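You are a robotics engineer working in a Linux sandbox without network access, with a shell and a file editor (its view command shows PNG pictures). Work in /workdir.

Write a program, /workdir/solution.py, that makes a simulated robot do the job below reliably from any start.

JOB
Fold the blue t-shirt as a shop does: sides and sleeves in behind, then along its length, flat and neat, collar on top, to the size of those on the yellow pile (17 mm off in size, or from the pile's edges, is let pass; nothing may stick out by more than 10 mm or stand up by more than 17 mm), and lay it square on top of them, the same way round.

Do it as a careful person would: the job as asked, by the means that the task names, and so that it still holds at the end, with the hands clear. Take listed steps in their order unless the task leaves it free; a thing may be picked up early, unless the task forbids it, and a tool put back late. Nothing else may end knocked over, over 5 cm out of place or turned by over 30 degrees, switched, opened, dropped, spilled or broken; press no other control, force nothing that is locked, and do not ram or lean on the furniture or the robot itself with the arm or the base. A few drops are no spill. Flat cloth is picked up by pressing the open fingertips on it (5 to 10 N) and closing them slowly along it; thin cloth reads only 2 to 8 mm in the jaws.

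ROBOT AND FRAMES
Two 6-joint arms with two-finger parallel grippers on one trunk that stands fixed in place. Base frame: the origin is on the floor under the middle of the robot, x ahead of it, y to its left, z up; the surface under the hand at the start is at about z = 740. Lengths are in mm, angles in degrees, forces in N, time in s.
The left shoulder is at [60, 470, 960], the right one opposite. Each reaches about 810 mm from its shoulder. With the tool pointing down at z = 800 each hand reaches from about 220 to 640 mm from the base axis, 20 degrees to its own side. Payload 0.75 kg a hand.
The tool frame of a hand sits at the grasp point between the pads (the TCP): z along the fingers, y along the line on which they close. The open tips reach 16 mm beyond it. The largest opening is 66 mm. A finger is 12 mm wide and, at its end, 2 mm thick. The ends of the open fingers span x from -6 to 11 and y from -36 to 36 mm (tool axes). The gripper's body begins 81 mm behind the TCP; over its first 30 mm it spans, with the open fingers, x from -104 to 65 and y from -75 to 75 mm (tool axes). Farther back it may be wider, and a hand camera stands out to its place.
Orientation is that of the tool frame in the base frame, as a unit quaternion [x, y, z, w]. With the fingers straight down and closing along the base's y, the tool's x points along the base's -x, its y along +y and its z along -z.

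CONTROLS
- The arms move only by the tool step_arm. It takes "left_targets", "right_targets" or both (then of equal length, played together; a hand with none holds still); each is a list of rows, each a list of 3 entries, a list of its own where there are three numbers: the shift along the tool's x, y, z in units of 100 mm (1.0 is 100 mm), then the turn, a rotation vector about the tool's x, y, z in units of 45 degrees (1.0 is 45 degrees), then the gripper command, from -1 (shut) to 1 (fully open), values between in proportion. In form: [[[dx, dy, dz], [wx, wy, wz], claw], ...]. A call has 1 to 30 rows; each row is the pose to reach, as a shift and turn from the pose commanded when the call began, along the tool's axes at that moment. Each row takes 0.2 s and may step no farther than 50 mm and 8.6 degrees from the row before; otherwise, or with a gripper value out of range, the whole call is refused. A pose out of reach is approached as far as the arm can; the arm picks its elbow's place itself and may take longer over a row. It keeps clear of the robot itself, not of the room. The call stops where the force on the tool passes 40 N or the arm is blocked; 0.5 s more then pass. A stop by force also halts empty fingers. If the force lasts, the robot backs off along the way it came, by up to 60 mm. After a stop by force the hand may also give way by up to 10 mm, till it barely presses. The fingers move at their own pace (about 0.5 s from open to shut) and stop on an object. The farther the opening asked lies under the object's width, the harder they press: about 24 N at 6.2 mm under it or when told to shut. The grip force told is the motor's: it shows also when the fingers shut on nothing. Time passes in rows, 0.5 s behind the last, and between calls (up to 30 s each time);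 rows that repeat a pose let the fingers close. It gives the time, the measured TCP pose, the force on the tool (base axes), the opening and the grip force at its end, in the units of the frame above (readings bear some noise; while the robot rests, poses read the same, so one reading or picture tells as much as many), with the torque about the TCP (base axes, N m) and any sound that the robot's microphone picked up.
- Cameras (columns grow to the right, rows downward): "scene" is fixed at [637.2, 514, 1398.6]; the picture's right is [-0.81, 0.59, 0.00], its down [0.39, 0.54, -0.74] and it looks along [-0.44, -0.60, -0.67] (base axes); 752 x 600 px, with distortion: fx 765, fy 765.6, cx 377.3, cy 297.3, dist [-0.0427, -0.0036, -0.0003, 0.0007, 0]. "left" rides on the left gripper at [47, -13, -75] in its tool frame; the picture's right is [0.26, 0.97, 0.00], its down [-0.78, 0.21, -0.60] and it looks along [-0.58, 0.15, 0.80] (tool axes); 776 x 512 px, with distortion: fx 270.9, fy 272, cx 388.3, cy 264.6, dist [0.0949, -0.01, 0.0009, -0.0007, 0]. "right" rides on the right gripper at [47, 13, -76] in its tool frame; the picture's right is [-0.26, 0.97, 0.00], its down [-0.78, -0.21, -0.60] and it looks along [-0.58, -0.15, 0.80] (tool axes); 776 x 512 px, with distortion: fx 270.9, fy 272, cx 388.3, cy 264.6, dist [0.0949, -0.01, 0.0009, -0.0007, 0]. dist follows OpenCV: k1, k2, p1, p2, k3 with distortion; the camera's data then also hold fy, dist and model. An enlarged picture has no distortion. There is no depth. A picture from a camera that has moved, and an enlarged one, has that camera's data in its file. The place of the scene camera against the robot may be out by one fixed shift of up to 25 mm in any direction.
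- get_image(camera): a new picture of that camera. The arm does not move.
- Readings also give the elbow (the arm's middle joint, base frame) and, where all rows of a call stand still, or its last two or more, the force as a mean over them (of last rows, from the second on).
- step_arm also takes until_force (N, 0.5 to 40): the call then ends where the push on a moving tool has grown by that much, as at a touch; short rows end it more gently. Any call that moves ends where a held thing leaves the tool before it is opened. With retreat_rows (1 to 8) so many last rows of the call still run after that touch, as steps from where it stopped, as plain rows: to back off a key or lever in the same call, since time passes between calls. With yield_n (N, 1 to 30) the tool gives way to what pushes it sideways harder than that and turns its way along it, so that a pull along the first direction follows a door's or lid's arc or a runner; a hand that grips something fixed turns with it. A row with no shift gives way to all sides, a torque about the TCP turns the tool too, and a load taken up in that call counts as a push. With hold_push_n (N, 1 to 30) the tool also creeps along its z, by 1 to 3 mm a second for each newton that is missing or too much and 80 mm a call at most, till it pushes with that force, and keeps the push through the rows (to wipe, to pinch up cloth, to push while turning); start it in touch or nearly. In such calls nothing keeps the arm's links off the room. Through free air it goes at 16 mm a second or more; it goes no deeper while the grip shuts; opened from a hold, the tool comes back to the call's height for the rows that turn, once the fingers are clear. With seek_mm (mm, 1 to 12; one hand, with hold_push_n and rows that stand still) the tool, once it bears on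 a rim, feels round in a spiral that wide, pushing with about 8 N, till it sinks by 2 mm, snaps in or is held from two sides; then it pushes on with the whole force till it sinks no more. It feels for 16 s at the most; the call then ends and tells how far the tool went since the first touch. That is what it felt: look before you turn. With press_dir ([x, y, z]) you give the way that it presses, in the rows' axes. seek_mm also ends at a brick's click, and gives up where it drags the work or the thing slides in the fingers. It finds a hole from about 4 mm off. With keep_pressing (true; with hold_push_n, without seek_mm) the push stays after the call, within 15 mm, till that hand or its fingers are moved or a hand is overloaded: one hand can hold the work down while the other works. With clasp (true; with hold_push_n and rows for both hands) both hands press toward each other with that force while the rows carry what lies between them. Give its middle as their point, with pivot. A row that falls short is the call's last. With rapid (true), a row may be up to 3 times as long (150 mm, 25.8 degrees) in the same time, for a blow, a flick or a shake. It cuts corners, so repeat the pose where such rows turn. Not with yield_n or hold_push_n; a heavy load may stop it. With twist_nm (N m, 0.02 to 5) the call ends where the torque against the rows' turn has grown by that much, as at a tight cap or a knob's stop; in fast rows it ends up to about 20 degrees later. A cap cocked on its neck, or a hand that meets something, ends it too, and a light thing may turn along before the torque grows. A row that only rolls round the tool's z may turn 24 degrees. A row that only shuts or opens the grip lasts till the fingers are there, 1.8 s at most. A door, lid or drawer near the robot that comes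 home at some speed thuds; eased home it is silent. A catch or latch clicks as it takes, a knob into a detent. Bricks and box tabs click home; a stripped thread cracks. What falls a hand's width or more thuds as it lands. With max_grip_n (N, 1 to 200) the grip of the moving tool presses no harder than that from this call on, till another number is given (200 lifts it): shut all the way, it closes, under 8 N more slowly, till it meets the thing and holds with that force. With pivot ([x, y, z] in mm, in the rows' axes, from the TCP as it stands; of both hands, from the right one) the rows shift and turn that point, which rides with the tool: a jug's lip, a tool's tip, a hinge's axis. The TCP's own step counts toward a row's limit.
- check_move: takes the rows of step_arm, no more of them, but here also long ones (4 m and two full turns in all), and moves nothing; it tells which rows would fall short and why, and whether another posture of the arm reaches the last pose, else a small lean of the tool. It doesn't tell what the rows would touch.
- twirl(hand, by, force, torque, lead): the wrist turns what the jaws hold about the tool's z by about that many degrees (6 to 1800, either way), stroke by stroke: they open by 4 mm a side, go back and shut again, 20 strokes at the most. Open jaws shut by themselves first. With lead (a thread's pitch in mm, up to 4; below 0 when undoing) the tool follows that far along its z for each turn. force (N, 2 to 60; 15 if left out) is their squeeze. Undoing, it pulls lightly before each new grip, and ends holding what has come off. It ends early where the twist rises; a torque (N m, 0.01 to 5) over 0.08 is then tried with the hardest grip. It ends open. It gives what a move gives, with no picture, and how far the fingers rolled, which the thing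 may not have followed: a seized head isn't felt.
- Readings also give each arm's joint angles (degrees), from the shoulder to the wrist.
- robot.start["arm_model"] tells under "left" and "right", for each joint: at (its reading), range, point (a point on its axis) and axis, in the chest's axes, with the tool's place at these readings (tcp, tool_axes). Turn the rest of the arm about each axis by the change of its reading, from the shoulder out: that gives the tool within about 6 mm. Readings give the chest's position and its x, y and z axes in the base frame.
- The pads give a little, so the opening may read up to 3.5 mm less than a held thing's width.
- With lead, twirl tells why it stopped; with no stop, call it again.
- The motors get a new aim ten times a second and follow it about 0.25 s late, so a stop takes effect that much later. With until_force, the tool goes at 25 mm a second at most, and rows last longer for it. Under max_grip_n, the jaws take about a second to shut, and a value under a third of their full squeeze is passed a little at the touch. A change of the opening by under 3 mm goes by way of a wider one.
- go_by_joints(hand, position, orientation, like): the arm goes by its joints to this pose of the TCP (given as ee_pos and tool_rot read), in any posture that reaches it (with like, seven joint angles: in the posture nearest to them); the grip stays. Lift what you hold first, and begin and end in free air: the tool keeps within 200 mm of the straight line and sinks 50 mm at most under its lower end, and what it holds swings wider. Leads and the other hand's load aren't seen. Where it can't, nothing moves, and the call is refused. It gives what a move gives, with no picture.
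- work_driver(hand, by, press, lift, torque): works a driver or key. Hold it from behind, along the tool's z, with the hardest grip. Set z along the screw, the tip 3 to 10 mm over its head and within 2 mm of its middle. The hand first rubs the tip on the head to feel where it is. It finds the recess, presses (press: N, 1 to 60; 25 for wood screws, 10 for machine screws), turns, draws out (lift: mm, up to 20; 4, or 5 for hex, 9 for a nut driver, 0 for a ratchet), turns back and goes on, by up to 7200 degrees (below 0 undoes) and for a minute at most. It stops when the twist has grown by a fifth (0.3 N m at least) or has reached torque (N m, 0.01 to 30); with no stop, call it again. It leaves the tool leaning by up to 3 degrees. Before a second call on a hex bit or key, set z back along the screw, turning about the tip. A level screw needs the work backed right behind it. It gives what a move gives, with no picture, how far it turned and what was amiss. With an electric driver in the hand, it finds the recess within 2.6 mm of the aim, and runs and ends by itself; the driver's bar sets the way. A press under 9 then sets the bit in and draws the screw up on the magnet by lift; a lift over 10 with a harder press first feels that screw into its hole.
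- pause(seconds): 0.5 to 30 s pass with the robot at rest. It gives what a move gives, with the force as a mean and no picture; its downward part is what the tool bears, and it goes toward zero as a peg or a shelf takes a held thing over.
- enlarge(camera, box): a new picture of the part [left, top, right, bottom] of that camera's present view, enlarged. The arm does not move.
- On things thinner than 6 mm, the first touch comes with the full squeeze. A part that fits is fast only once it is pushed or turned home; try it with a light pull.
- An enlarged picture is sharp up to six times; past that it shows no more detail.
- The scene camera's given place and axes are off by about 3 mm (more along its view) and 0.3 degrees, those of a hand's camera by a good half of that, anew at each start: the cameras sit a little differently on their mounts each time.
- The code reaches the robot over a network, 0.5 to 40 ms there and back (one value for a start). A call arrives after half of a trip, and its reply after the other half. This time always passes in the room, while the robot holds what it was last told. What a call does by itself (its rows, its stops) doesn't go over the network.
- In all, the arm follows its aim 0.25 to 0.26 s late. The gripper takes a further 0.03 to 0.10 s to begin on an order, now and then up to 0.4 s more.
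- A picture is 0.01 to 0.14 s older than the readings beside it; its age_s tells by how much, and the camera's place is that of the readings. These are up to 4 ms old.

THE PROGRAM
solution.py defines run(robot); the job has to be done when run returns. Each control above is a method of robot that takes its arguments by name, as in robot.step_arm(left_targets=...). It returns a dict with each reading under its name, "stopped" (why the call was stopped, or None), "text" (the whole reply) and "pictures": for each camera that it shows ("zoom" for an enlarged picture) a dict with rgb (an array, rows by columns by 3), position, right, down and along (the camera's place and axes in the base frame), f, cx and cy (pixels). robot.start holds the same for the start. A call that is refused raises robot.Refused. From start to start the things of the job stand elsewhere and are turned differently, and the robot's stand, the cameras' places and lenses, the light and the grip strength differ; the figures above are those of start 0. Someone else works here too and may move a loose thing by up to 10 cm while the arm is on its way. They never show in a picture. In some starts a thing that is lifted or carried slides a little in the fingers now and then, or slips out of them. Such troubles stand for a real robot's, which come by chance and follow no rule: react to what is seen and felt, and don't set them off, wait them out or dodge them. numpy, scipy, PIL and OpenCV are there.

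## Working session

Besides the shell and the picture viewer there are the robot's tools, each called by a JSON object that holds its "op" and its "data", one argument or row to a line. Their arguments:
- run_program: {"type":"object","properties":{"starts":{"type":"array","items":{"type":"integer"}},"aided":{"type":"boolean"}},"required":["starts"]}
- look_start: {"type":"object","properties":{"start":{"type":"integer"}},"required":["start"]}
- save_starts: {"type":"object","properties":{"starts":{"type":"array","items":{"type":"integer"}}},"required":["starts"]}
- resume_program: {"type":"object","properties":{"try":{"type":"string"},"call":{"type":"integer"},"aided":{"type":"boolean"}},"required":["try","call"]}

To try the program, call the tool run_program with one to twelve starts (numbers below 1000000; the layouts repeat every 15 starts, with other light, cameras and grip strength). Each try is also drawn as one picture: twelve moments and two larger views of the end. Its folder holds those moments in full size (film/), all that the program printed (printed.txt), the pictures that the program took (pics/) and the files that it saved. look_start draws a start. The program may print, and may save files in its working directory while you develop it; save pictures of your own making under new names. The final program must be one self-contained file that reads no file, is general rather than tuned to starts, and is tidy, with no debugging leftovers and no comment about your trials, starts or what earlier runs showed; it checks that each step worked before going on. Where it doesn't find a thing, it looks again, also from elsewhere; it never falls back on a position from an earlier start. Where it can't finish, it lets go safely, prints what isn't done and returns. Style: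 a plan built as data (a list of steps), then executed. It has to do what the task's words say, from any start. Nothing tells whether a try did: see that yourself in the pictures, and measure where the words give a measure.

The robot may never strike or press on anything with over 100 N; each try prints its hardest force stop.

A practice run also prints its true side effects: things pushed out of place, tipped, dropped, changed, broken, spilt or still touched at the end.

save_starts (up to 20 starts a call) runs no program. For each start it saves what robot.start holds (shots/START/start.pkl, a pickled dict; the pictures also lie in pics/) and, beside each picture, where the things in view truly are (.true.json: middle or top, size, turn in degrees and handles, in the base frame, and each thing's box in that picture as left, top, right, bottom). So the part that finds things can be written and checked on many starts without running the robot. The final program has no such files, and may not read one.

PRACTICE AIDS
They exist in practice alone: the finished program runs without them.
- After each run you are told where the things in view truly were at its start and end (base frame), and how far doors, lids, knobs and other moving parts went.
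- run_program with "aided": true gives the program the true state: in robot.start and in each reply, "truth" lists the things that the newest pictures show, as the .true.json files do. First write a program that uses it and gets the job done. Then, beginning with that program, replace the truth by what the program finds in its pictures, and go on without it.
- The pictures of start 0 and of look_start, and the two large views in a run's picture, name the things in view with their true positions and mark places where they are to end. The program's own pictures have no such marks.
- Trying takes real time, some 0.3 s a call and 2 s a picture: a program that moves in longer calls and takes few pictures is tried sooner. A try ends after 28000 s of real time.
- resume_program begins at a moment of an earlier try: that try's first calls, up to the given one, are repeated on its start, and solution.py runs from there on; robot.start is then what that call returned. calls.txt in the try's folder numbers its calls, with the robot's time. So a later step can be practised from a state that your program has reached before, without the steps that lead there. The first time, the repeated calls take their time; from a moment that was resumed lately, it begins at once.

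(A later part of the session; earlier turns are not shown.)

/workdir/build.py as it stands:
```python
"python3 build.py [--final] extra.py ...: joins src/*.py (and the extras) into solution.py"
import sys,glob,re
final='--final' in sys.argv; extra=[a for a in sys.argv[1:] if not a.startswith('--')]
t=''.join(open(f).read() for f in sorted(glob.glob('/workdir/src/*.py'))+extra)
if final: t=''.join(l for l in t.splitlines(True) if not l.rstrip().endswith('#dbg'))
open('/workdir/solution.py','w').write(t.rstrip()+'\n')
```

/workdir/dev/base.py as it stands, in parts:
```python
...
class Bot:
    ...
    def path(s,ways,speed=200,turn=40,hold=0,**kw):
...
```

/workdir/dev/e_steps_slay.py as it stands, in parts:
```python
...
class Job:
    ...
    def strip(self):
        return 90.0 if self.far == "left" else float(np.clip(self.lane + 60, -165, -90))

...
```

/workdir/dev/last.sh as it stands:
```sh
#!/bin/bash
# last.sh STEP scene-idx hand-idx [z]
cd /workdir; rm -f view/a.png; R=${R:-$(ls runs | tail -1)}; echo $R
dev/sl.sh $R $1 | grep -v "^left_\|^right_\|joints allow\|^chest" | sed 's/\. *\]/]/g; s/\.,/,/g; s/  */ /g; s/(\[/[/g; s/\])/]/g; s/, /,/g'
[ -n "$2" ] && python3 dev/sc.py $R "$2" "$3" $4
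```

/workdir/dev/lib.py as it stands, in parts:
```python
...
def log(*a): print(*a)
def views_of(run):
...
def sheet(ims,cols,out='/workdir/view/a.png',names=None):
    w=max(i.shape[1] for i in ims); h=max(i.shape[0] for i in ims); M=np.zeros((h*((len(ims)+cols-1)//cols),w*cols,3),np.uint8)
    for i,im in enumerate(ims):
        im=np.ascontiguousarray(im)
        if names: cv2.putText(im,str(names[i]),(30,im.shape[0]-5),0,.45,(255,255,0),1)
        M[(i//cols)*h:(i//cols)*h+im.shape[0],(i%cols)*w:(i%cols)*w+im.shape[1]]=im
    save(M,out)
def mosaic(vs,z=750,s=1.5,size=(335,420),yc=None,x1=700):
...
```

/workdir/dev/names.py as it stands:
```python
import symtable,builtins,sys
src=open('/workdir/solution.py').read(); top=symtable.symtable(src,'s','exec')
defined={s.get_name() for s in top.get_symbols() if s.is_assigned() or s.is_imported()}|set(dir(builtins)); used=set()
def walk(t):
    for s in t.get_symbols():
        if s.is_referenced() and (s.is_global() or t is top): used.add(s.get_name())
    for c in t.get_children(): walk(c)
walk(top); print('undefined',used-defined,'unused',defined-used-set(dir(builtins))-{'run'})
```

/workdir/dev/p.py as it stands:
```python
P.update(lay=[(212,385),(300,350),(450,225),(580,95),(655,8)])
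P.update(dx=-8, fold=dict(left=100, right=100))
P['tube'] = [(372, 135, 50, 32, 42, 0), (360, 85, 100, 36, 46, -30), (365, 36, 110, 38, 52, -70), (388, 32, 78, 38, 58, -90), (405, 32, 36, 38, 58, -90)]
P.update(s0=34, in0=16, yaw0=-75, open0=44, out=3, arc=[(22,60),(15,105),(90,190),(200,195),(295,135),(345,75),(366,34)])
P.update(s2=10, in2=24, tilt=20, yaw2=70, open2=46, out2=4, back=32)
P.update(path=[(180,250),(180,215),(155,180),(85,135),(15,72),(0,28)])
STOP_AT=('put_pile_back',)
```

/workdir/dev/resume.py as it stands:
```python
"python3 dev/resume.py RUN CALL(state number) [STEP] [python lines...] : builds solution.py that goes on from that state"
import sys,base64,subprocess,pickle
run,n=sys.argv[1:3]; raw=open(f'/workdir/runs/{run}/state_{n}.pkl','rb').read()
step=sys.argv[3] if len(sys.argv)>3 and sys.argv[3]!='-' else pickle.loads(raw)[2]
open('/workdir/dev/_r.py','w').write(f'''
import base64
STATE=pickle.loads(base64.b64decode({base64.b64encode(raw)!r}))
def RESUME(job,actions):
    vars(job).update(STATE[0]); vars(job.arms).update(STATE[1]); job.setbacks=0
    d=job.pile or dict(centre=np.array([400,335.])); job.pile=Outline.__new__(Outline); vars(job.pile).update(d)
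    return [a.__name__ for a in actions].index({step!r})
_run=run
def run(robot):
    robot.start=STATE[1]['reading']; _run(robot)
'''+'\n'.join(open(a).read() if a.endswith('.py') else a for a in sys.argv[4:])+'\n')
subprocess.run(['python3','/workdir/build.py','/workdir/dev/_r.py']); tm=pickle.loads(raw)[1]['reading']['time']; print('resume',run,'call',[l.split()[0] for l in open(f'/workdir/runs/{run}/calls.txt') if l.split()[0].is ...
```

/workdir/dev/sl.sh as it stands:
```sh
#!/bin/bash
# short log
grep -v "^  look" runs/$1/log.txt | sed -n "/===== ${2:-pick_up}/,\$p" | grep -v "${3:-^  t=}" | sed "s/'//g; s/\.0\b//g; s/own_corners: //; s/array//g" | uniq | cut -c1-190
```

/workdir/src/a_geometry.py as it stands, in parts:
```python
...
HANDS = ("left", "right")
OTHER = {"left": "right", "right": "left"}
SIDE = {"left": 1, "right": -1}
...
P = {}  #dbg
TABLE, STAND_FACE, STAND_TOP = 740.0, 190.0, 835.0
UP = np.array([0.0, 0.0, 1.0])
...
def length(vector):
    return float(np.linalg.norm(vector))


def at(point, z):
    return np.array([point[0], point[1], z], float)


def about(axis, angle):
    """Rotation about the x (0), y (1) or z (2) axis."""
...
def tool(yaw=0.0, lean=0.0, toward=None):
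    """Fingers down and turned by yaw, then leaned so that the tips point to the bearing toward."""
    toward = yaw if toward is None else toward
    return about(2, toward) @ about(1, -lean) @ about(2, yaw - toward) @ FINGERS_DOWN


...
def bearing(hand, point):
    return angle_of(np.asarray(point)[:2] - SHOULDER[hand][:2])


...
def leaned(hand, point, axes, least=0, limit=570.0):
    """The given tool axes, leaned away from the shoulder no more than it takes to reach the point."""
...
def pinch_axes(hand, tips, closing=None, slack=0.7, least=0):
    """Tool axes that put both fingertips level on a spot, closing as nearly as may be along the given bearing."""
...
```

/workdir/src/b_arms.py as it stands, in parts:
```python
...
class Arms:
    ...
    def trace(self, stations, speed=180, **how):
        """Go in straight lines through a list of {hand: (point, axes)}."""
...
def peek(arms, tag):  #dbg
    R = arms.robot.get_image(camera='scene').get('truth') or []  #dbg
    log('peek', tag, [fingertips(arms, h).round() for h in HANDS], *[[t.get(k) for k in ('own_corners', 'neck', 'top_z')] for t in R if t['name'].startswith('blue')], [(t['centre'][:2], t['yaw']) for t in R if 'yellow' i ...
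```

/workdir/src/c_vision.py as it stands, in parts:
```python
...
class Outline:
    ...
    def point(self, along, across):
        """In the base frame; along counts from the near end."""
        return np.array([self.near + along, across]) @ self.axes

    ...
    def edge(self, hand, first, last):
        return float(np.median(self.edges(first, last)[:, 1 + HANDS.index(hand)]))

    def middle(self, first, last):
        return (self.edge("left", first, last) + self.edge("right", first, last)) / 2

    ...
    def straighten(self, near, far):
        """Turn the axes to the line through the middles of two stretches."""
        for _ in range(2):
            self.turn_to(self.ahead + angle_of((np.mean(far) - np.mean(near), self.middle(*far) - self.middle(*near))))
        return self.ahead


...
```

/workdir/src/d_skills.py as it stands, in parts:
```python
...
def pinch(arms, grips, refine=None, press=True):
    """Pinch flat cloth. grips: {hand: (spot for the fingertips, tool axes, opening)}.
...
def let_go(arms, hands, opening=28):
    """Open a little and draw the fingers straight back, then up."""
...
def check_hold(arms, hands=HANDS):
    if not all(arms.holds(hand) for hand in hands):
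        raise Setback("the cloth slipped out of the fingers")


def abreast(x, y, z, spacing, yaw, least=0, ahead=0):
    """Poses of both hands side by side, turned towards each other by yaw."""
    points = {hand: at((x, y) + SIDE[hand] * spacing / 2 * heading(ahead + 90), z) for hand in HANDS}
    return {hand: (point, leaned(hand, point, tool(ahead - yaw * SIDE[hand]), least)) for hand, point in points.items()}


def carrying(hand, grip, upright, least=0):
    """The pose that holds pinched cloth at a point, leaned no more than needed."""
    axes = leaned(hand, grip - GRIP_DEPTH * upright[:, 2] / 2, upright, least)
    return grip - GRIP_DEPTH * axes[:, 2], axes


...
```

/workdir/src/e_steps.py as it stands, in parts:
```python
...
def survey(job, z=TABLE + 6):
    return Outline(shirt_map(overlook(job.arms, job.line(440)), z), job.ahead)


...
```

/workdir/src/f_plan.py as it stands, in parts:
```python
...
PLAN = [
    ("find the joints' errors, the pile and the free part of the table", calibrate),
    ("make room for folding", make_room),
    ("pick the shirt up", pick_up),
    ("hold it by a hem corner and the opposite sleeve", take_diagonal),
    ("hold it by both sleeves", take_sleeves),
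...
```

View /workdir/view/a.png

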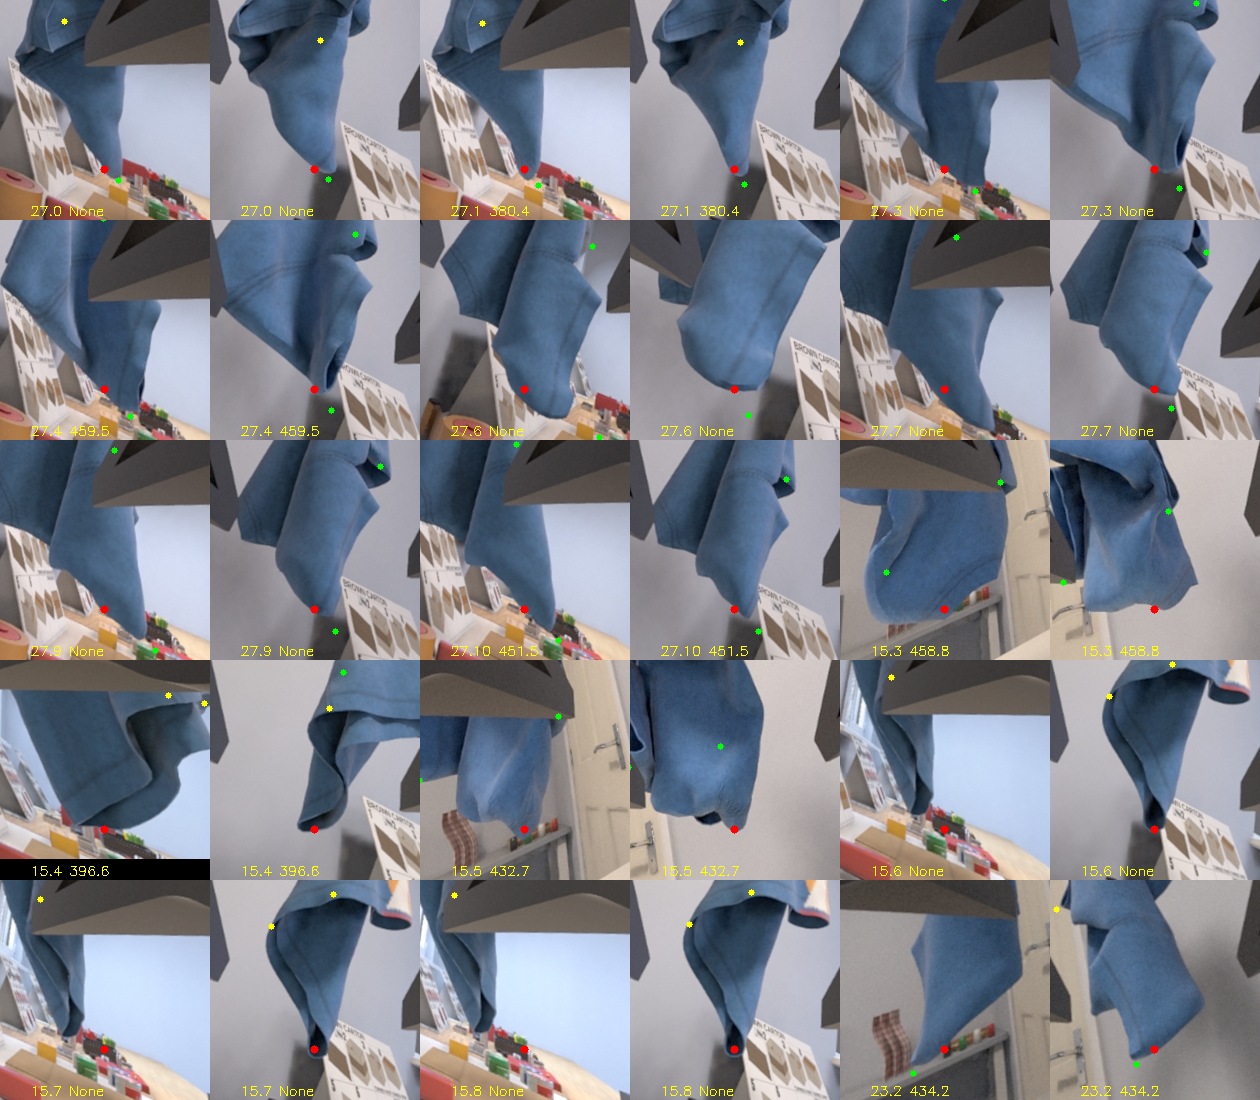

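```bash
cd /workdir; cat > dev/tips.py <<'F'
import sys; sys.path.insert(0,'/workdir/dev')
from lib import *
G=[]
for run in sorted(glob.glob('/workdir/runs/081_*')):
    V={v.n:v for v in views_of(run)}; looks=[];tips=[];trs=[];mv=[]
    for l in open(run+'/log.txt'):
        if l.startswith('  look'): looks.append(int(l.split()[2]))
        elif l.startswith('tip'): tips.append(np.array([float(x) for x in l[5:].strip(' []\n').split()]))
        elif l.startswith('  truth'): trs.append(np.array(eval(l[8:])['own_corners']))
        elif l.startswith('  t='):
            m=re.findall(r'\[([^\]]*)\]',l); mv.append((l.split()[3],np.array(m[0].split(),float)+np.array(m[1].split(),float)))
        elif l.startswith('span'):
            vs=[V[n] for n in looks[-3:]]; h=vs[-1].hand[0]; top=[p for k,p in mv if k!=h][-1]; tcp=[p for k,p in mv if k==h][-2 if 'None' in l else -1]
            G.append(dict(r=run[-2:],vs=vs,tip=tips[-1],span=l.split()[1],trs=trs[-3:],top=top,tcp=tcp))
pickle.dump([dict(g,vs=[vars(v) for v in g['vs']]) for g in G],open('/tmp/grabs.pkl','wb'))
for g in G:
    k=g['trs'][-1][:,2].argmin(); T=g['trs'][-1][k]; b=bearing(g['vs'][-1].hand,T); A=about(2,b)
    print(g['r'],g['vs'][-1].hand[0],g['span'][:3],k,'est',((g['tip']-T)@A).round().astype(int),'tcp',((g['tcp']-T)@A).round().astype(int),'moves',[int(length(t[k]-T)) for t in g['trs'][:2]])
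F
python3 dev/tips.py | paste - - | expand -t 70 | cut -c1-140
```

```text
15 r 342 2 est [-3 -2 -1] tcp [-2  2 11] moves [3, 0]                 15 l 490 0 est [-23 -10   3] tcp [-22 -11  16] moves [1, 1]
15 l 441 0 est [-36  -9 -68] tcp [-34  -9 -55] moves [2, 1]           15 r 458 2 est [-22 -63 -39] tcp [-19 -61 -28] moves [5, 6]
15 l 396 0 est [ 48  -7 -76] tcp [ 49  -8 -60] moves [1, 1]           15 r 432 2 est [ 18 -65 -56] tcp [ 21 -59 -44] moves [12, 7]
15 l Non 0 est [ 11 -60 -84] tcp [ 12 -61 -70] moves [2, 2]           15 l Non 0 est [ -1 -56 -80] tcp [  0 -58 -67] moves [4, 4]
15 l Non 0 est [ -3 -58 -80] tcp [ -2 -58 -69] moves [2, 2]           15 l 403 0 est [  8 -61 -74] tcp [  9 -62 -62] moves [6, 3]
15 r 457 2 est [-19 -35 -18] tcp [-17 -33  -6] moves [8, 1]           15 l 433 0 est [-66  60 -77] tcp [-64  61 -67] moves [1, 0]
15 r 428 2 est [  1 -35 -50] tcp [  2 -35 -38] moves [5, 1]           15 l Non 0 est [-27  69 -60] tcp [-24  69 -44] moves [4, 1]
15 l 382 0 est [-28  54 -66] tcp [-25  53 -52] moves [5, 1]           16 r 347 2 est [ 1 11  2] tcp [ 3 12 16] moves [2, 1]
16 l 486 0 est [-11   7   2] tcp [-8  2 10] moves [7, 2]              16 r 480 2 est [ 4 -2  5] tcp [ 6 -1 19] moves [4, 1]
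18 l 361 2 est [ 0 -1  2] tcp [ 2  0 17] moves [2, 5]                 18 r 456 0 est [ -7 -15   3] tcp [ -5 -11  17] moves [1, 0]
18 l 465 2 est [-9 -3  7] tcp [-7 -2 14] moves [4, 1]                 19 l 279 1 est [-15  -4   2] tcp [-12  -3  10] moves [2, 2]
19 r 474 3 est [ 44 -21   0] tcp [ 45 -21   6] moves [7, 2]           21 l 281 2 est [10  7  7] tcp [12  8 11] moves [3, 1]
21 r 471 0 est [  0 -10   1] tcp [ 0 -8  6] moves [5, 1]              21 l 467 2 est [ 8 14  9] tcp [ 9 12 16] moves [4, 1]
23 r 342 2 est [ 5 -4  2] tcp [ 5 -4  9] moves [4, 1]                 23 l 481 0 est [12  4  4] tcp [14  5 18] moves [5, 11]
23 r 434 2 est [  7 -16   6] tcp [ 12 -14  23] moves [3, 2]           23 l 451 0 est [ 9 -2  8] tcp [ 8 -2 23] moves [8, 1]
23 r 449 2 est [-2  4  7] tcp [ 2  6 22] moves [3, 1]                 23 l 478 0 est [ 9 -3  7] tcp [10 -1 18] moves [7, 2]
23 r 444 2 est [ 23 -20   9] tcp [ 26 -17  23] moves [3, 1]           23 l 446 0 est [16 -6 10] tcp [18 -8 21] moves [6, 1]
23 r 440 2 est [ 13 -12   8] tcp [13 -8 24] moves [2, 3]              23 l 477 0 est [5 1 9] tcp [ 8  1 22] moves [2, 1]
23 r 442 2 est [  9 -22   6] tcp [ 11 -21  18] moves [1, 1]           23 l 439 0 est [ 7 -5  9] tcp [ 7 -5 21] moves [4, 1]
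23 r 461 2 est [2 3 8] tcp [ 5  6 16] moves [6, 2]                    23 l 479 0 est [ 4  3 11] tcp [ 4  0 24] moves [5, 0]
23 r Non 2 est [ 46 -23   5] tcp [ 47 -20  12] moves [5, 1]           23 r 455 2 est [ -4 -22   8] tcp [ -4 -20  21] moves [0, 0]
23 l 464 0 est [-3  2  7] tcp [-1  3 20] moves [2, 1]                 27 l Non 2 est [ 4 11  4] tcp [ 5 10 10] moves [2, 1]
27 l 380 2 est [ 5 10  7] tcp [ 5 11 12] moves [2, 2]                 27 r 479 0 est [4 6 6] tcp [ 5  4 21] moves [2, 1]
27 l Non 2 est [13 19  6] tcp [15 18 11] moves [4, 2]                 27 l 459 2 est [13 15 10] tcp [15 14 23] moves [1, 0]
27 r 473 0 est [ 8 -2  2] tcp [ 8 -3 16] moves [2, 4]                 27 l Non 2 est [87 24  1] tcp [89 23  6] moves [54, 26]
27 l Non 2 est [56 14 10] tcp [58 13 22] moves [10, 29]               27 l Non 2 est [25 18  8] tcp [28 19 22] moves [2, 2]
27 l Non 2 est [34 17  8] tcp [37 14 18] moves [8, 3]                 27 l 451 2 est [11 19  9] tcp [15 18 24] moves [5, 1]
27 r 460 0 est [ 2 14  7] tcp [ 3 13 21] moves [4, 1]                 27 l 437 2 est [ 15 -14   9] tcp [ 17 -15  22] moves [4, 1]
27 r 453 0 est [-1  2  1] tcp [ 0  1 12] moves [2, 1]                 27 l 459 2 est [10  3  9] tcp [12 -1 22] moves [10, 6]
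27 r 475 0 est [ 9 -2  2] tcp [12 -2 14] moves [1, 1]                 27 l 445 2 est [49 23  6] tcp [52 22 17] moves [10, 1]
27 r 479 0 est [-6  1  4] tcp [-6  0 16] moves [9, 9]                 28 l 381 1 est [-7  0  5] tcp [-5  3  8] moves [3, 1]
28 r 476 3 est [  2 -12   6] tcp [  3 -14  20] moves [3, 1]           28 l 396 3 est [-29   6   8] tcp [-28   5  13] moves [5, 0]
28 r 479 1 est [-4 -2  3] tcp [-3 -2  9] moves [5, 1]                 28 l 475 3 est [-3  2  6] tcp [-1 -1 18] moves [14, 5]
```

```bash
cd /workdir; for s in 23 21 28 19; do awk '/^STOP/{p=1} /^SETBACK/{p=0} p' runs/081_start$s/log.txt | grep -v "^left_\|^right_\|^chest" | tail -3 | cut -c1-420; done;  awk '/^STOP/{p=1} /^SETBACK/{p=0} p' runs/081_start23/log.txt | head -9; for s in 16 18 19 21 28; do echo == $s; dev/sl.sh 081_start$s check_face | grep -v "truth\|^left_\|^right_\|^chest\|pinch miss\|=====\|stopped\|STOP" | sed 's/\. *\]/]/g; s/\.,/,/g; s/  */ /g; s/(\[/[/g; s/\])/]/g; s/, /,/g' | grep "flat\|^sleeve\|^widths\|^strip\|^packet\|^done\|peek done\|peek back\|^pile" | cut -c1-200; done; python3 - <<'F'
import sys; sys.path.insert(0,'/workdir/dev')
from lib import *
ims=[];N=[]
for s in (16,18,19,21,28):
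    V=views_of(f'/workdir/runs/081_start{s}'); G=[V[i:i+4] for i in range(len(V)-3) if [v.hand[0] for v in V[i:i+4]]==list('lrlr') and V[i+3].n-V[i].n==4]
    n=[int(l.split()[3]) for l in open(f'/workdir/runs/081_start{s}/log.txt') if 'check_face' in l][-1]
    k=[i for i,g in enumerate(G) if g[0].n>n][0]
    for g in (G[k-1],G[k],G[k+3],G[k+4]): ims.append(np.uint8(255*(mosaic(g,s=1.75,size=(290,300))/255.)**.75)); N.append(s)
sheet(ims,4,names=N)
F
```

```text
left hand out of reach, approached as far as the arm can: row 8 (row 8: the arm can't take that pose from this posture; short by 38.0 mm and 2.0 degrees)
left joints allow a turn about the tool's z of: [280.0, -230.0]
right joints allow a turn about the tool's z of: [170.0, -170.0]
STOP time: 305.3
left hand out of reach, approached as far as the arm can: row 1 (row 1: the arm would meet the robot's body; short by 4.0 mm and 0.0 degrees)
left joints allow a turn about the tool's z of: [0.0, 0.0]
STOP time: 419.5
left hand out of reach, approached as far as the arm can: row 1 (row 1: the arm would meet the robot's body; short by 4.0 mm and 0.0 degrees)
left joints allow a turn about the tool's z of: [0.0, -20.0]
left hand out of reach, approached as far as the arm can: row 5 (row 5: the arm would meet the robot's body; short by 4.0 mm and 0.0 degrees)
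left joints allow a turn about the tool's z of: [330.0, -10.0]
right joints allow a turn about the tool's z of: [90.0, -250.0]
STOP time: 71.4
left_ee_pos: [441.3, 233.6, 1048.9]
left_tool_rot: [0.2, 0.7, -0.1, 0.5]
left_ft_force: [4.7, -2.4, -0.2]
left_ft_torque: [0.0, 0.0, 0.0]
left_width: 66.0
left_grip_force: 0.1
left_joint angles: [31.9, -11.5, 0.0, 126.8, -11.3, 0.9, 2.0]
left_elbow: [59.1, 471.0, 1266.0]
== 16
peek flat [[ 293,163,1155],[ 295,-172,1155]] [[[642,139,749],[658,-159,750],[316,-210,741],[333,144,749]],[233,-39,743],775] []
flat [251. -60.1] [472.9 410] 7.5 [219.9,373.3,405,364.9,328.2,328.7,326.9,328.7]
sleeve -126.1 [297.1 154.7] [338.6 -64] 1.2
sleeve -113.1 [ 383.5 -219.4] [337.7 -54] 3.3
widths [3.6,3] [219.5 -77.9] [645.6 26.5] 13.7
strip 205.8 [427.3 197.4] 14.3 widths [186.5,191.4,190.4,187.9,177.9,183.8,144.8,87.8] middles [-126.3,-124.8,-122.9,-121.5,-118.6,-127.4,-131.9,-131.3]
widths [0,3.6]
== 18
peek flat [[ 298,125,1153],[ 295,-240,1156]] [[[658,-201,746],[640,100,742],[324,81,741],[364,-241,746]],[242,-86,742],768] [[398,260],-103)]
flat [256.5 -61.4] [447.9 419.4] 2.8 [258.2,388.2,410.5,376.4,329.7,327,323.4,321.1]
sleeve -41.5 [352.5 127] [340.1 -29.8] 2.4
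sleeve -34 [ 343. -272.9] [342.4 -14.8] 5.4
widths [2.4,2.4] [220.2 -41.5] [635.8 -28.3] 1.8
strip 228.8 [409.8 201.8] 0.2 widths [177.9,187,190,194,189.9,187,169,112.9] middles [-48.1,-50.8,-52.5,-54.7,-56.9,-47.6,-38.8,-43]
widths [2.4,3.1]
pile [394.9 266.2] -11.8 [222.4 184.7]
packet [526.3 -49.1] 6.3 [202.5 204.8] widths [197.4,200.1,197.6,181.3,182.8] middles [-106.8,-106.4,-106.1,-110.5,-110.2]
widths [7.1,6.5]
done [-8.6 1.3] [209.1 200]
peek done [[ 326,308,1118],[ 330,-299,1074]] [[[462,243,798],[465,289,792],[445,293,798],[347,261,794]],[472,203,788],821] [[398,260],-103)]
== 19
peek flat [[ 297,126,1153],[ 295,-271,1159]] [[[692,-192,742],[623,105,750],[297,41,746],[385,-287,741]],[245,-138,742],775] [[448,196],-84)]
flat [ 267.8 -135.7] [437.4 407.1] 13.4 [278.4,397.7,396.3,323.1,320.9,319.3,315.7,315]
sleeve -184.3 [321. 73.1] [ 350.4 -100.3] 2.4
sleeve -183 [ 399.2 -298.6] [ 352. -118] 3.1
widths [3.1,2.8] [ 234.2 -139.9] [616.5 -28.3] 16.2
strip 191.8 [411. 188.7] 17.7 widths [179.6,182.8,175.4,171.7,158.6,148,140.6,94.2] middles [-211.6,-216.4,-219.5,-217.3,-213.7,-214.7,-206.7,-196.5]
== 21
peek flat [[ 297,125,1153],[ 296,-241,1157]] [[[661,-201,747],[648,110,752],[352,84,741],[361,-236,746]],[240,-57,742],768] []
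flat [261.6 -79.8] [451.1 409.3] 5.9 [262.3,374.6,398.9,352.4,319.4,316.4,311,303.6]
sleeve -102.9 [337.8 118.4] [347. -57] 3.9
sleeve -102.8 [ 373.9 -263.2] [347.2 -73.6] 2.3
widths [2.9,2.3] [229.4 -90.9] [622.7 -36.6] 7.8
strip 218 [434.2 195.5] 8.8 widths [183.2,188.9,190.5,188.8,189,180.8,158.2,125.7] middles [-126.5,-127,-124.9,-124,-125,-126.7,-125.1,-134.9]
== 28
peek flat [[ 297,123,1152],[ 297,-254,1157]] [[[630,97,742],[684,-201,748],[371,-272,748],[341,61,741]],[248,-115,742],767] [[476,224],-97)]
flat [ 259.9 -126.3] [448.8 420.8] 10.5 [272.6,400.2,406.1,352.2,337.4,337,333,331.3]
sleeve -181.7 [310.7 85.5] [ 344.8 -113] 6.8
sleeve -182 [ 392.3 -305.2] [ 343.6 -114.8] 6.1
widths [2.3,2.7] [ 230.5 -146.7] [617.1 -62.8] 12.2
strip 184.5 [425.3 205.7] 15.7 widths [196.9,200.5,184.5,199,191.8,179.3,169.9,161.2] middles [-207.1,-207.5,-216.7,-209.2,-207.1,-207.1,-215.2,-221.4]
```

View /workdir/view/a.png

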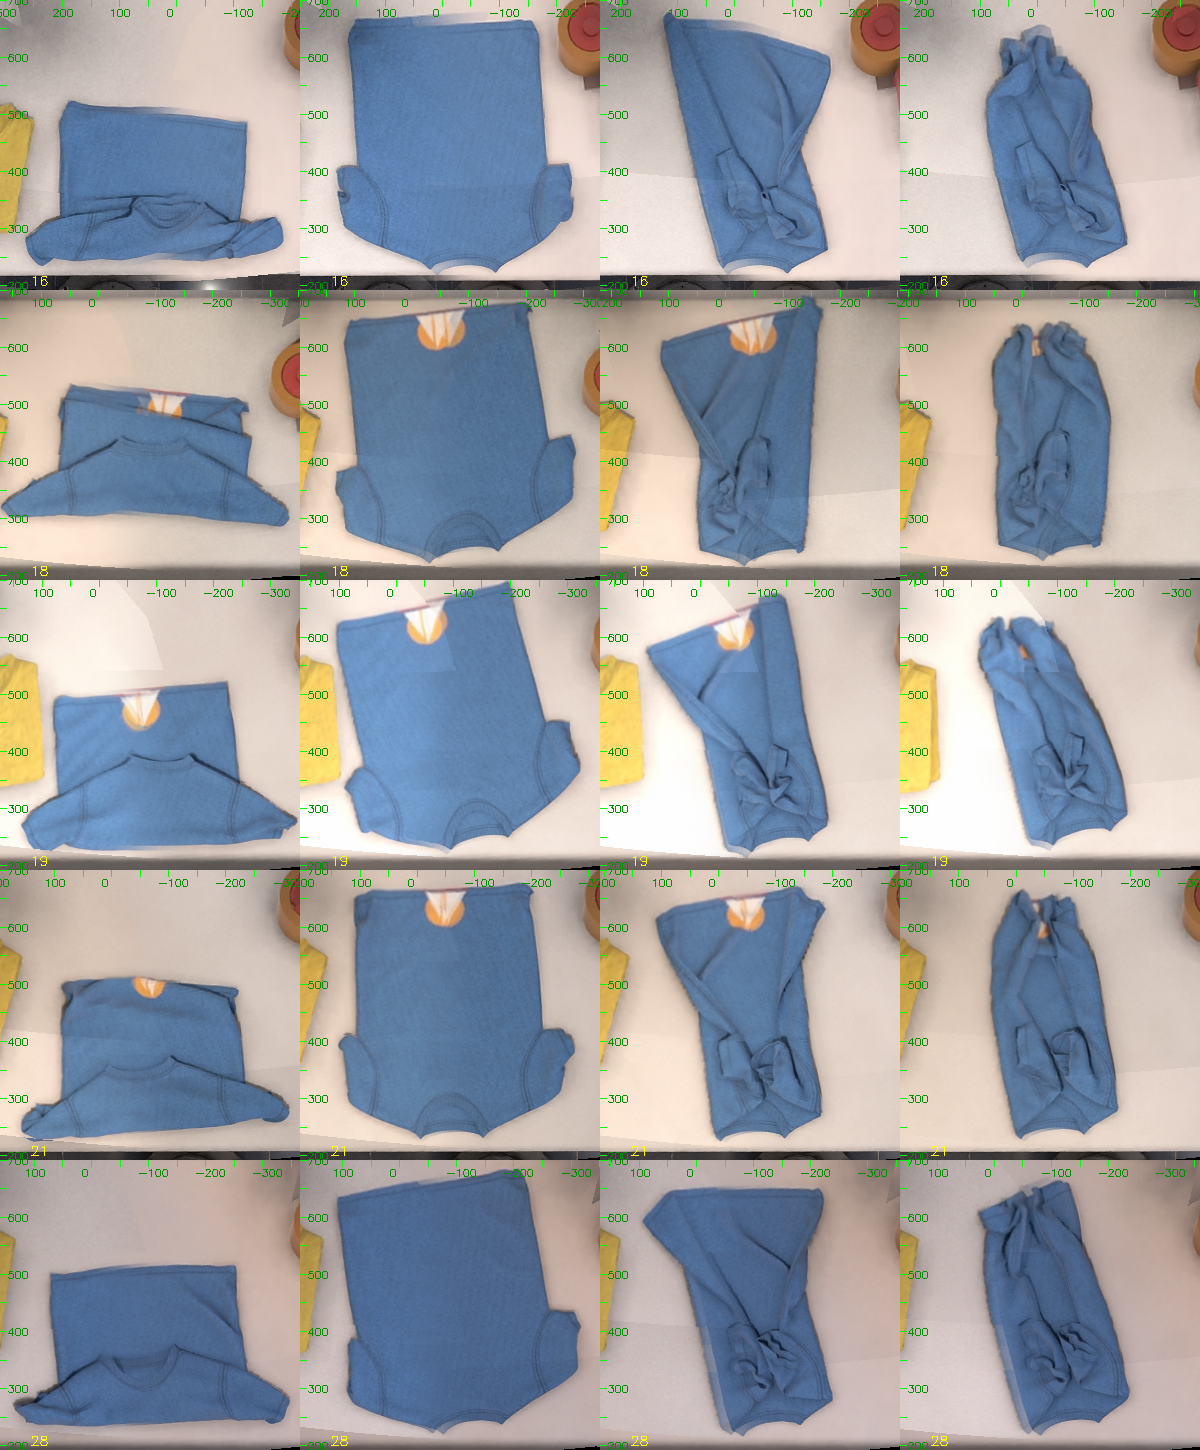

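```bash
cd /workdir; ls old old/*; grep -n -i "under\b\|tuck" dev/exp*.py dev/e[0-9].py dev/q*.py dev/x*.py dev/t*.py old/*/e_steps.py old/*/d_skills.py 2>/dev/null | cut -c1-200 | head -30; for f in dev/exp1[0-9].py dev/exp[5-9].py dev/e[123].py; do echo "$f: $(head -c 160 $f | head -2 | tr '\n' ' ')"; done
```

```text
old:
src_0100
src_0230
src_0300
src_0450
src_X2
src_Xfold
src_Y
src_Y2

old/src_0100:
a_geometry.py
b_arms.py
c_vision.py
d_skills.py
e_steps.py
f_plan.py

old/src_0230:
a_geometry.py
b_arms.py
c_vision.py
d_skills.py
e_steps.py
f_plan.py

old/src_0300:
a_geometry.py
b_arms.py
c_vision.py
d_skills.py
e_steps.py
f_plan.py

old/src_0450:
a_geometry.py
b_arms.py
c_vision.py
d_skills.py
e_steps.py
f_plan.py

old/src_X2:
a_geometry.py
b_arms.py
c_vision.py
d_skills.py
e_steps.py
f_plan.py

old/src_Xfold:
a_geometry.py
b_arms.py
c_vision.py
d_skills.py
e_steps.py
f_plan.py

old/src_Y:
a_geometry.py
b_arms.py
c_vision.py
d_skills.py
e_steps.py
f_plan.py

old/src_Y2:
a_geometry.py
b_arms.py
c_vision.py
d_skills.py
e_steps.py
f_plan.py
dev/e1.py:1:def untuck(job):
dev/e1.py:35:PLAN[:] = [('x', f) for f in (untuck, s1, s2, s3, s4, s5)]
old/src_0230/d_skills.py:163:    """Take both side edges with one finger under each. A fingertip that leads on the table sticks, so it hovers."""
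old/src_0300/d_skills.py:163:    """Take both side edges with one finger under each. A fingertip that leads on the table sticks, so it hovers."""
old/src_Xfold/d_skills.py:163:    """Take both side edges with one finger under each. A fingertip that leads on the table sticks, so it hovers."""
old/src_Y/d_skills.py:163:    """Take both side edges with one finger under each. A fingertip that leads on the table sticks, so it hovers."""
dev/exp10.py: def run(robot):     b=Bot(robot) 
dev/exp11.py: def run(robot):     b=Bot(robot); h='right' 
dev/exp12.py: def run(robot):     b=Bot(robot); y0=-25 
dev/exp13.py: def run(robot):     b=Bot(robot); hi=((.3,.3),(.8,.65),(1.02,.45),(1,0)) 
dev/exp14.py: def run(robot):     b=Bot(robot) 
dev/exp15.py: def run(robot):     b=Bot(robot,verbose=False); park(b) 
dev/exp16.py: def run(robot):     b=Bot(robot) 
dev/exp17.py: def run(robot):     b=Bot(robot,verbose=False); park(b) 
dev/exp18.py: def run(robot):     b=Bot(robot); th=60; v=vec(th+90) 
dev/exp19.py: def run(robot):     b=Bot(robot); y0=0 
dev/exp5.py: def C_(b): return np.array(b.truth['own_corners']) def air_grab(b,h,i,depth=0,up=14): 
dev/exp6.py: def run(robot):     b=Bot(robot); b.look('scene') 
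dev/exp7.py: def run(robot):     b=Bot(robot); w=228; y0=-20; rot=30 
dev/exp8.py: def run(robot):     b=Bot(robot); y0=-25 
dev/exp9.py: def run(robot):     b=Bot(robot); y0=-10; w=150 
dev/e1.py: def untuck(job):     arms, shirt = job.arms, survey(job) 
dev/e2.py: def tube(job):     arms, shirt = job.arms, survey(job, TABLE + 8) 
dev/e3.py: def sleeve_fold(job, hand):     arms, side, shirt = job.arms, SIDE[hand], survey(job) 
```

```bash
cd /workdir; for n in 9 12 13 14 16 17; do echo "--- $n"; cut -c1-170 dev/exp$n.py | head -24; done; sed -n '/def fold_side/,/def fold_length/p' old/src_0100/e_steps.py | head -40
```

```text
--- 9
def run(robot):
    b=Bot(robot); y0=-10; w=150
    def both(x,z):
        return {h:(np.array([x,y0+sg*w,z]),reach_tool(h,[x,y0+sg*w,z],-sg*90,lo=0)) for h,sg in (('left',1),('right',-1))}
    b.swing(both(655,1140))
    W=[both(570,1085),both(450,950),both(330,830),both(255,772)]
    b.path({h:[x[h] for x in W] for h in HANDS},speed=170)
    let_go(b,HANDS,30)
    park(b); b.look('scene')
--- 12
def run(robot):
    b=Bot(robot); y0=-25
    G={'left':((636,138),50),'right':((636,-164),-50)}
    nip2(b,{h:(p,a,pinch_tool(h,P3(p,750),a)) for h,(p,a) in G.items()},inside=9,press=1,tip_=True,pics=True)
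    w=np.linalg.norm((b.pos('left')-b.pos('right'))[:2])/2+2; log('w',w)
    b.path({h:[(b.cmd[h][0]+[-40,0,60],)] for h in HANDS})
    if min(b.last[h+'_width'] for h in HANDS)<1: return
    def both(x,z,lo=0):
        return {h:(np.array([x,y0+sg*w,z]),reach_tool(h,[x,y0+sg*w,z],-sg*(70 if x>500 else 90),lo)) for h,sg in (('left',1),('right',-1))}
    def go(W,T,hold=0): smooth_path(b,{h:[x[h] for x in W] for h in HANDS},T,hold)
    go([both(450,1190)],3)
    go([both(660,1190)],2.4,4); b.look('scene')
    go([both(650,1172),both(580,1120),both(450,975),both(330,845),both(255,772)],4)
    let_go(b,HANDS,30)
    park(b); b.look('scene')
--- 13
def run(robot):
    b=Bot(robot); hi=((.3,.3),(.8,.65),(1.02,.45),(1,0))
    flap2(b,{'left':((562,198),70,(560,-35),0)}); park1(b,'left'); b.look('scene')
    flap2(b,{'left':((262,147),90,(262,40),0)},hi,tip_=False); park1(b,'left'); b.look('scene')
    flap2(b,{'right':((594,-242),-67,(580,25),0)}); park1(b,'right'); b.look('scene')
    flap2(b,{'right':((262,-163),-90,(262,-55),0)},hi,tip_=False); park1(b,'right'); b.look('scene')
--- 14
def run(robot):
    b=Bot(robot)
    nip2(b,{'left':((655,86),35,pinch_tool('left',np.array([650,86,750.]),35)),'right':((228,86),180,tool(65))},w={'left':32,'right':50},inside={'left':9,'right':20},pres
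    log('widths',[b.last[h+'_width'] for h in HANDS])
    c=(b.pos('left')+b.pos('right'))[:2]/2; w=np.linalg.norm((b.pos('left')-b.pos('right'))[:2])/2+2; log('w',w)
    y0=-15
    def both(c,z,a):
        G={}
        for h,sg in (('left',1),('right',-1)):
            p=P3(np.array(c)+sg*w*vec(a),z); G[h]=(p,reach_tool(h,p,-sg*45*(a/90)+(1-a/90)*(-45 if sg>0 else 65)))
        return G
    def go(W,T,hold=0): smooth_path(b,{h:[x[h] for x in W] for h in HANDS},T,hold)
    go([both(c+[0,-30],850,0),both(c+[0,-60],1000,10),both((480,y0),1130,45),both((600,y0),1130,90)],5,4); b.look('scene')
    go([both((590,y0),1105,90),both((530,y0),1055,90),both((440,y0),960,90),both((330,y0),845,90),both((255,y0),776,90)],4)
    let_go(b,HANDS,30)
    park(b); b.look('scene')
--- 16
def run(robot):
    b=Bot(robot)
    if not nip3(b,{'left':((643,96),pinch_tool('left',np.array([643,96,745.]),65)),'right':((246,98),tool(65))},w={'left':32,'right':50},pics=False): return
    c=(b.pos('left')+b.pos('right'))[:2]/2; w=np.linalg.norm((b.pos('left')-b.pos('right'))[:2])/2+2; log('w',w)
    R0={'left':tool(-20),'right':tool(65)}
    def both(c,z,a):
        G={}
        for h,sg in (('left',1),('right',-1)):
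            p=P3(np.array(c)+sg*w*vec(a),z); G[h]=(p,lean_for(h,[p],rz(a if h=='left' else a*.7)@R0[h]))
        return G
    def go(W,T,hold=0,fix=0):
        smooth_path(b,{h:[x[h] for x in W] for h in HANDS},T,hold)
        if fix: settle(b,{h:W[-1][h][0] for h in HANDS},fix)
    th=60; v=vec(th+90); C=np.array([450,-20]); A=C+94*v; Bq=C-95*v; u=P3(vec(th),0)
    go([both(c+[0,-20],850,0),both(c+[0,-40],1000,15),both(Bq+175*v,1125,th)],5,4,1); b.look('scene')
    for k in range(14):
        b.path({h:[(b.cmd[h][0]+sg*2.5*u,)] for h,sg in (('left',1),('right',-1))})
        log('pull',k,round(np.linalg.norm(b.cmd['left'][0]-b.cmd['right'][0])),round(np.linalg.norm(b.pos('left')-b.pos('right')),1),[round(float(np.dot(b.last[h+'_ft_for
        if k%3==2: b.look('scene')
--- 17
def run(robot):
    b=Bot(robot,verbose=False); park(b)
    for h,sg in (('left',1),('right',-1)):
        for p,yaw,lean in (((330,300,1100),0,0),((330,100,1100),0,0),((330,-50,1100),0,0),((450,100,1100),0,-10),((450,100,950),0,0),((450,100,950),-60,0),((450,100,950),
            p=np.array(p,float)*[1,sg,1]; R=lean_for(h,[p],tool(sg*yaw,lean))
            b.swing({h:(p,R,1)}); c=b.look(h)
            log(json.dumps([h,b.last[h+'_joint angles'],b.last[h+'_tool_rot'],b.last[h+'_ee_pos']]))
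        park(b)
```

```bash
cd /workdir; cat > dev/u1.py <<'F'
def lay_far(job):
    arms = job.arms
    job.hem_y, job.skew, job.ahead = -20, 0, 0
    def station(x, height):
        return abreast(x, job.hem_y, TABLE + 32 + height, job.span + 10, 60 if x < 500 else 45)
    arms.trace([station(460, 250), station(560, 470), station(640, 470)], rest=4)
    peek(arms, 'hang')
    arms.trace([station(x, height) for x, height in [(645,385),(560,350),(420,230),(300,105),(235,14)]], 140)
    check_hold(arms)
    let_go(arms, HANDS)

def tuck_side(job, hand):
    arms, side, shirt = job.arms, SIDE[hand], survey(job)
    peek(arms, 'flat')
    job.ahead = shirt.straighten((30, 70), (170, 210))
    fold = shirt.middle(30, 210) + 90 if hand == "left" else shirt.edge("left", 30, 380) - 183
    ends = shirt.local[np.abs(shirt.local[:, 1] - fold) < 4, 0] - shirt.near
    along = {hand: ends.max() - 16, OTHER[hand]: ends.min() + 16}
    spots = {h: at(shirt.point(along[h], fold), TABLE) for h in HANDS}
    near = OTHER[hand]
    axes = {hand: pinch_axes(hand, spots[hand], job.ahead + 90, 0.4), near: leaned(near, spots[near] + 10 * UP, tool(job.ahead, -12), 0, 590)}
    log('tuck', spots, job.ahead, {h: axes[h][:, 1:].T.round(2).tolist() for h in HANDS})
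    pinch(arms, {h: (spots[h], axes[h], P['open']) for h in HANDS})
    log('widths', [arms.reading[h + '_width'] for h in HANDS]); peek(arms, 'pinched')
    check_hold(arms)
    def station(out, height):
        return {h: carrying(h, at(shirt.point(along[h] + (P['taut'] if h == hand else -P['taut']), fold + side * out), TABLE + height), axes[h]) for h in HANDS}
    arms.trace([station(*s) for s in P['up']], 120, rest=2)
    peek(arms, 'up')
    arms.trace([station(*s) for s in P['down'][:2]], 100)
    peek(arms, 'down')
    arms.trace([station(*s) for s in P['down'][2:]], 100)
    check_hold(arms); peek(arms, 'laid')
    let_go(arms, HANDS)

def tuck_left(job): tuck_side(job, 'left')
def tuck_right(job): tuck_side(job, 'right')
def look_end(job): survey(job); peek(job.arms, 'end')
P.update(open=34, taut=3, up=[(-15,60),(-70,125),(-135,150)], down=[(-120,125),(-60,85),(-20,45),(0,20)])
PLAN[:] = [('x', f) for f in (lay_far, tuck_left, tuck_right, look_end)]
F
python3 dev/resume.py 034_start7 104 lay_far dev/p.py dev/u1.py; python3 dev/names.py
```

```text
resume 034_start7 call ['103'] lay_far
undefined set() unused {'STOP_AT'}
```

{"op": "resume_program", "data": {
  "try": "034_start7",
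  "call": 103,
  "aided": true
}}

```text
start 7: the program ran to its end; ended at 263 s after 60 calls; force stops 0; side effects: none; picture: runs/082_start7/film.png
truly, at the start (base frame, mm): blue t-shirt middle [423.0, 50.0, 768.0], its own corners (two of the hem, then the upper outer ends) [[493.0, 16.0, 742.0], [396.0, 16.0, 741.0], [459.0, 129.0, 741.0], [460.0, 83.0, 777.0]], the middle of its top edge [447.0, 87.0, 769.0], 22% lying open; folded yellow t-shirt middle [399.0, 338.0, 771.0], turned -90.0 degrees; folded yellow t-shirt middle [409.0, 341.0, 750.0], turned -93.0 degrees; red tape gun middle [539.0, -306.0, 769.0], turned 10.0 degrees
truly, at the end (base frame, mm): blue t-shirt middle [439.0, 3.0, 748.0], its own corners (two of the hem, then the upper outer ends) [[217.0, -69.0, 742.0], [219.0, 27.0, 742.0], [568.0, 42.0, 741.0], [549.0, -19.0, 741.0]], the middle of its top edge [639.0, 18.0, 743.0], 53% lying open
truly, parts that move: brown carton left wall turns from 90 (shut) to 0 (open) degrees: 2 at the start, 2 to 2 on the way, 2 at the end; brown carton left bottom flap turns from 90 (shut) to 0 (open) degrees: 0 at the start, 0 to 0 on the way, 0 at the end; brown carton left top flap turns from 90 (shut) to 0 (open) degrees: 0 at the start, 0 to 0 on the way, 0 at the end; brown carton front bottom flap turns from 90 (shut) to 0 (open) degrees: 0 at the start, 0 to 0 on the way, 0 at the end; brown carton front top flap turns from 90 (shut) to 0 (open) degrees: 0 at the start, 0 to 0 on the way, 0 at the end; brown carton back top flap turns from 90 (shut) to 0 (open) degrees: 0 at the start, 0 to 0 on the way, 0 at the end; brown carton back wall turns from 90 (shut) to 0 (open) degrees: 178 at the start, 178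 to 178 on the way, 178 at the end; brown carton back bottom flap turns from 90 (shut) to 0 (open) degrees: 0 at the start, 0 to 0 on the way, 0 at the end
```

```bash
cd /workdir; dev/last.sh lay_far "[2,3,4,5,8,9]" "[[0,1,2,3],[4,5,6,7],[8,9,10,11]]" | grep -v truth
```

```text
082_start7
===== lay_far call 1 t 182.7
peek hang [[ 653,117,1221],[ 653,-160,1216]] [[[654,-152,1209],[647,128,1225],[652,144,860],[668,-163,860]],[638,9,788],1237] []
===== tuck_left call 6 t 196.7
peek flat [[ 295,146,1152],[ 296,-187,1155]] [[[223,-152,756],[216,139,750],[564,169,759],[569,-132,760]],[635,23,745],770] []
tuck {left: [602,94,740],right: [217.9,85.4,740]} 1.2 {left: [[-0,1,0],[0.6,0,-0.7]],right: [[-0,1,0],[-0.2,0,-0.9]]}
pinch miss {left: [ 3.3,-1.8,4.9],right: [0.8,0.8,4]}
widths [2.7,1.9]
peek pinched [[607,92,746],[219,89,745]] [[[217,-131,756],[220,137,747],[573,155,759],[564,-126,761]],[636,30,742],770] [[399,338],-90)]
peek up [[609,-40,871],[217,-54,871]] [[[224,-137,756],[225,-36,824],[552,20,744],[564,-127,761]],[641,-54,813],882] [[399,338],-90)]
peek down [[600,36,790],[216,17,812]] [[[223,-139,756],[216,18,761],[559,39,741],[564,-127,761]],[636,-1,757],820] [[399,338],-90)]
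peek laid [[601,91,749],[215,77,747]] [[[223,-139,756],[212,41,742],[564,47,741],[564,-126,761]],[633,30,747],770] [[399,338],-90)]
===== tuck_right call 30 t 225.7
peek flat [[ 296,148,1154],[ 295,-188,1154]] [[[223,-138,756],[216,30,741],[564,45,741],[564,-126,761]],[633,28,742],770] []
tuck {left: [223.9,-99.7,740],right: [598.1,-90.1,740]} 1.4 {left: [[-0,0.9,-0.1],[-0.1,-0.1,-0.9]],right: [[-0,1,0],[0.6,0,-0.7]]}
pinch miss {left: [ 1. ,-2. ,0.7],right: [2.5,2.1,9.3]}
widths [2.4,2.9]
peek pinched [[ 225,-104,739],[603,-88,750]] [[[222,-128,754],[216,28,742],[566,44,741],[570,-110,761]],[640,20,743],772] []
peek up [[219,40,872],[599,44,870]] [[[217,20,852],[219,27,742],[567,43,741],[555,3,758]],[642,71,788],891] [[399,338],-90)]
peek down [[222,-34,812],[595,-32,795]] [[[216,-40,785],[219,27,742],[567,43,741],[550,-17,741]],[645,35,748],832] [[399,338],-90)]
peek laid [[222,-90,745],[597,-81,751]] [[[215,-74,741],[219,27,742],[567,43,741],[550,-19,741]],[640,22,744],769] []
===== look_end call 54 t 258.4
peek end [[ 297,149,1152],[ 294,-186,1156]] [[[217,-69,742],[219,27,742],[568,42,741],[549,-19,741]],[639,18,743],768] []
===== end call 61
```

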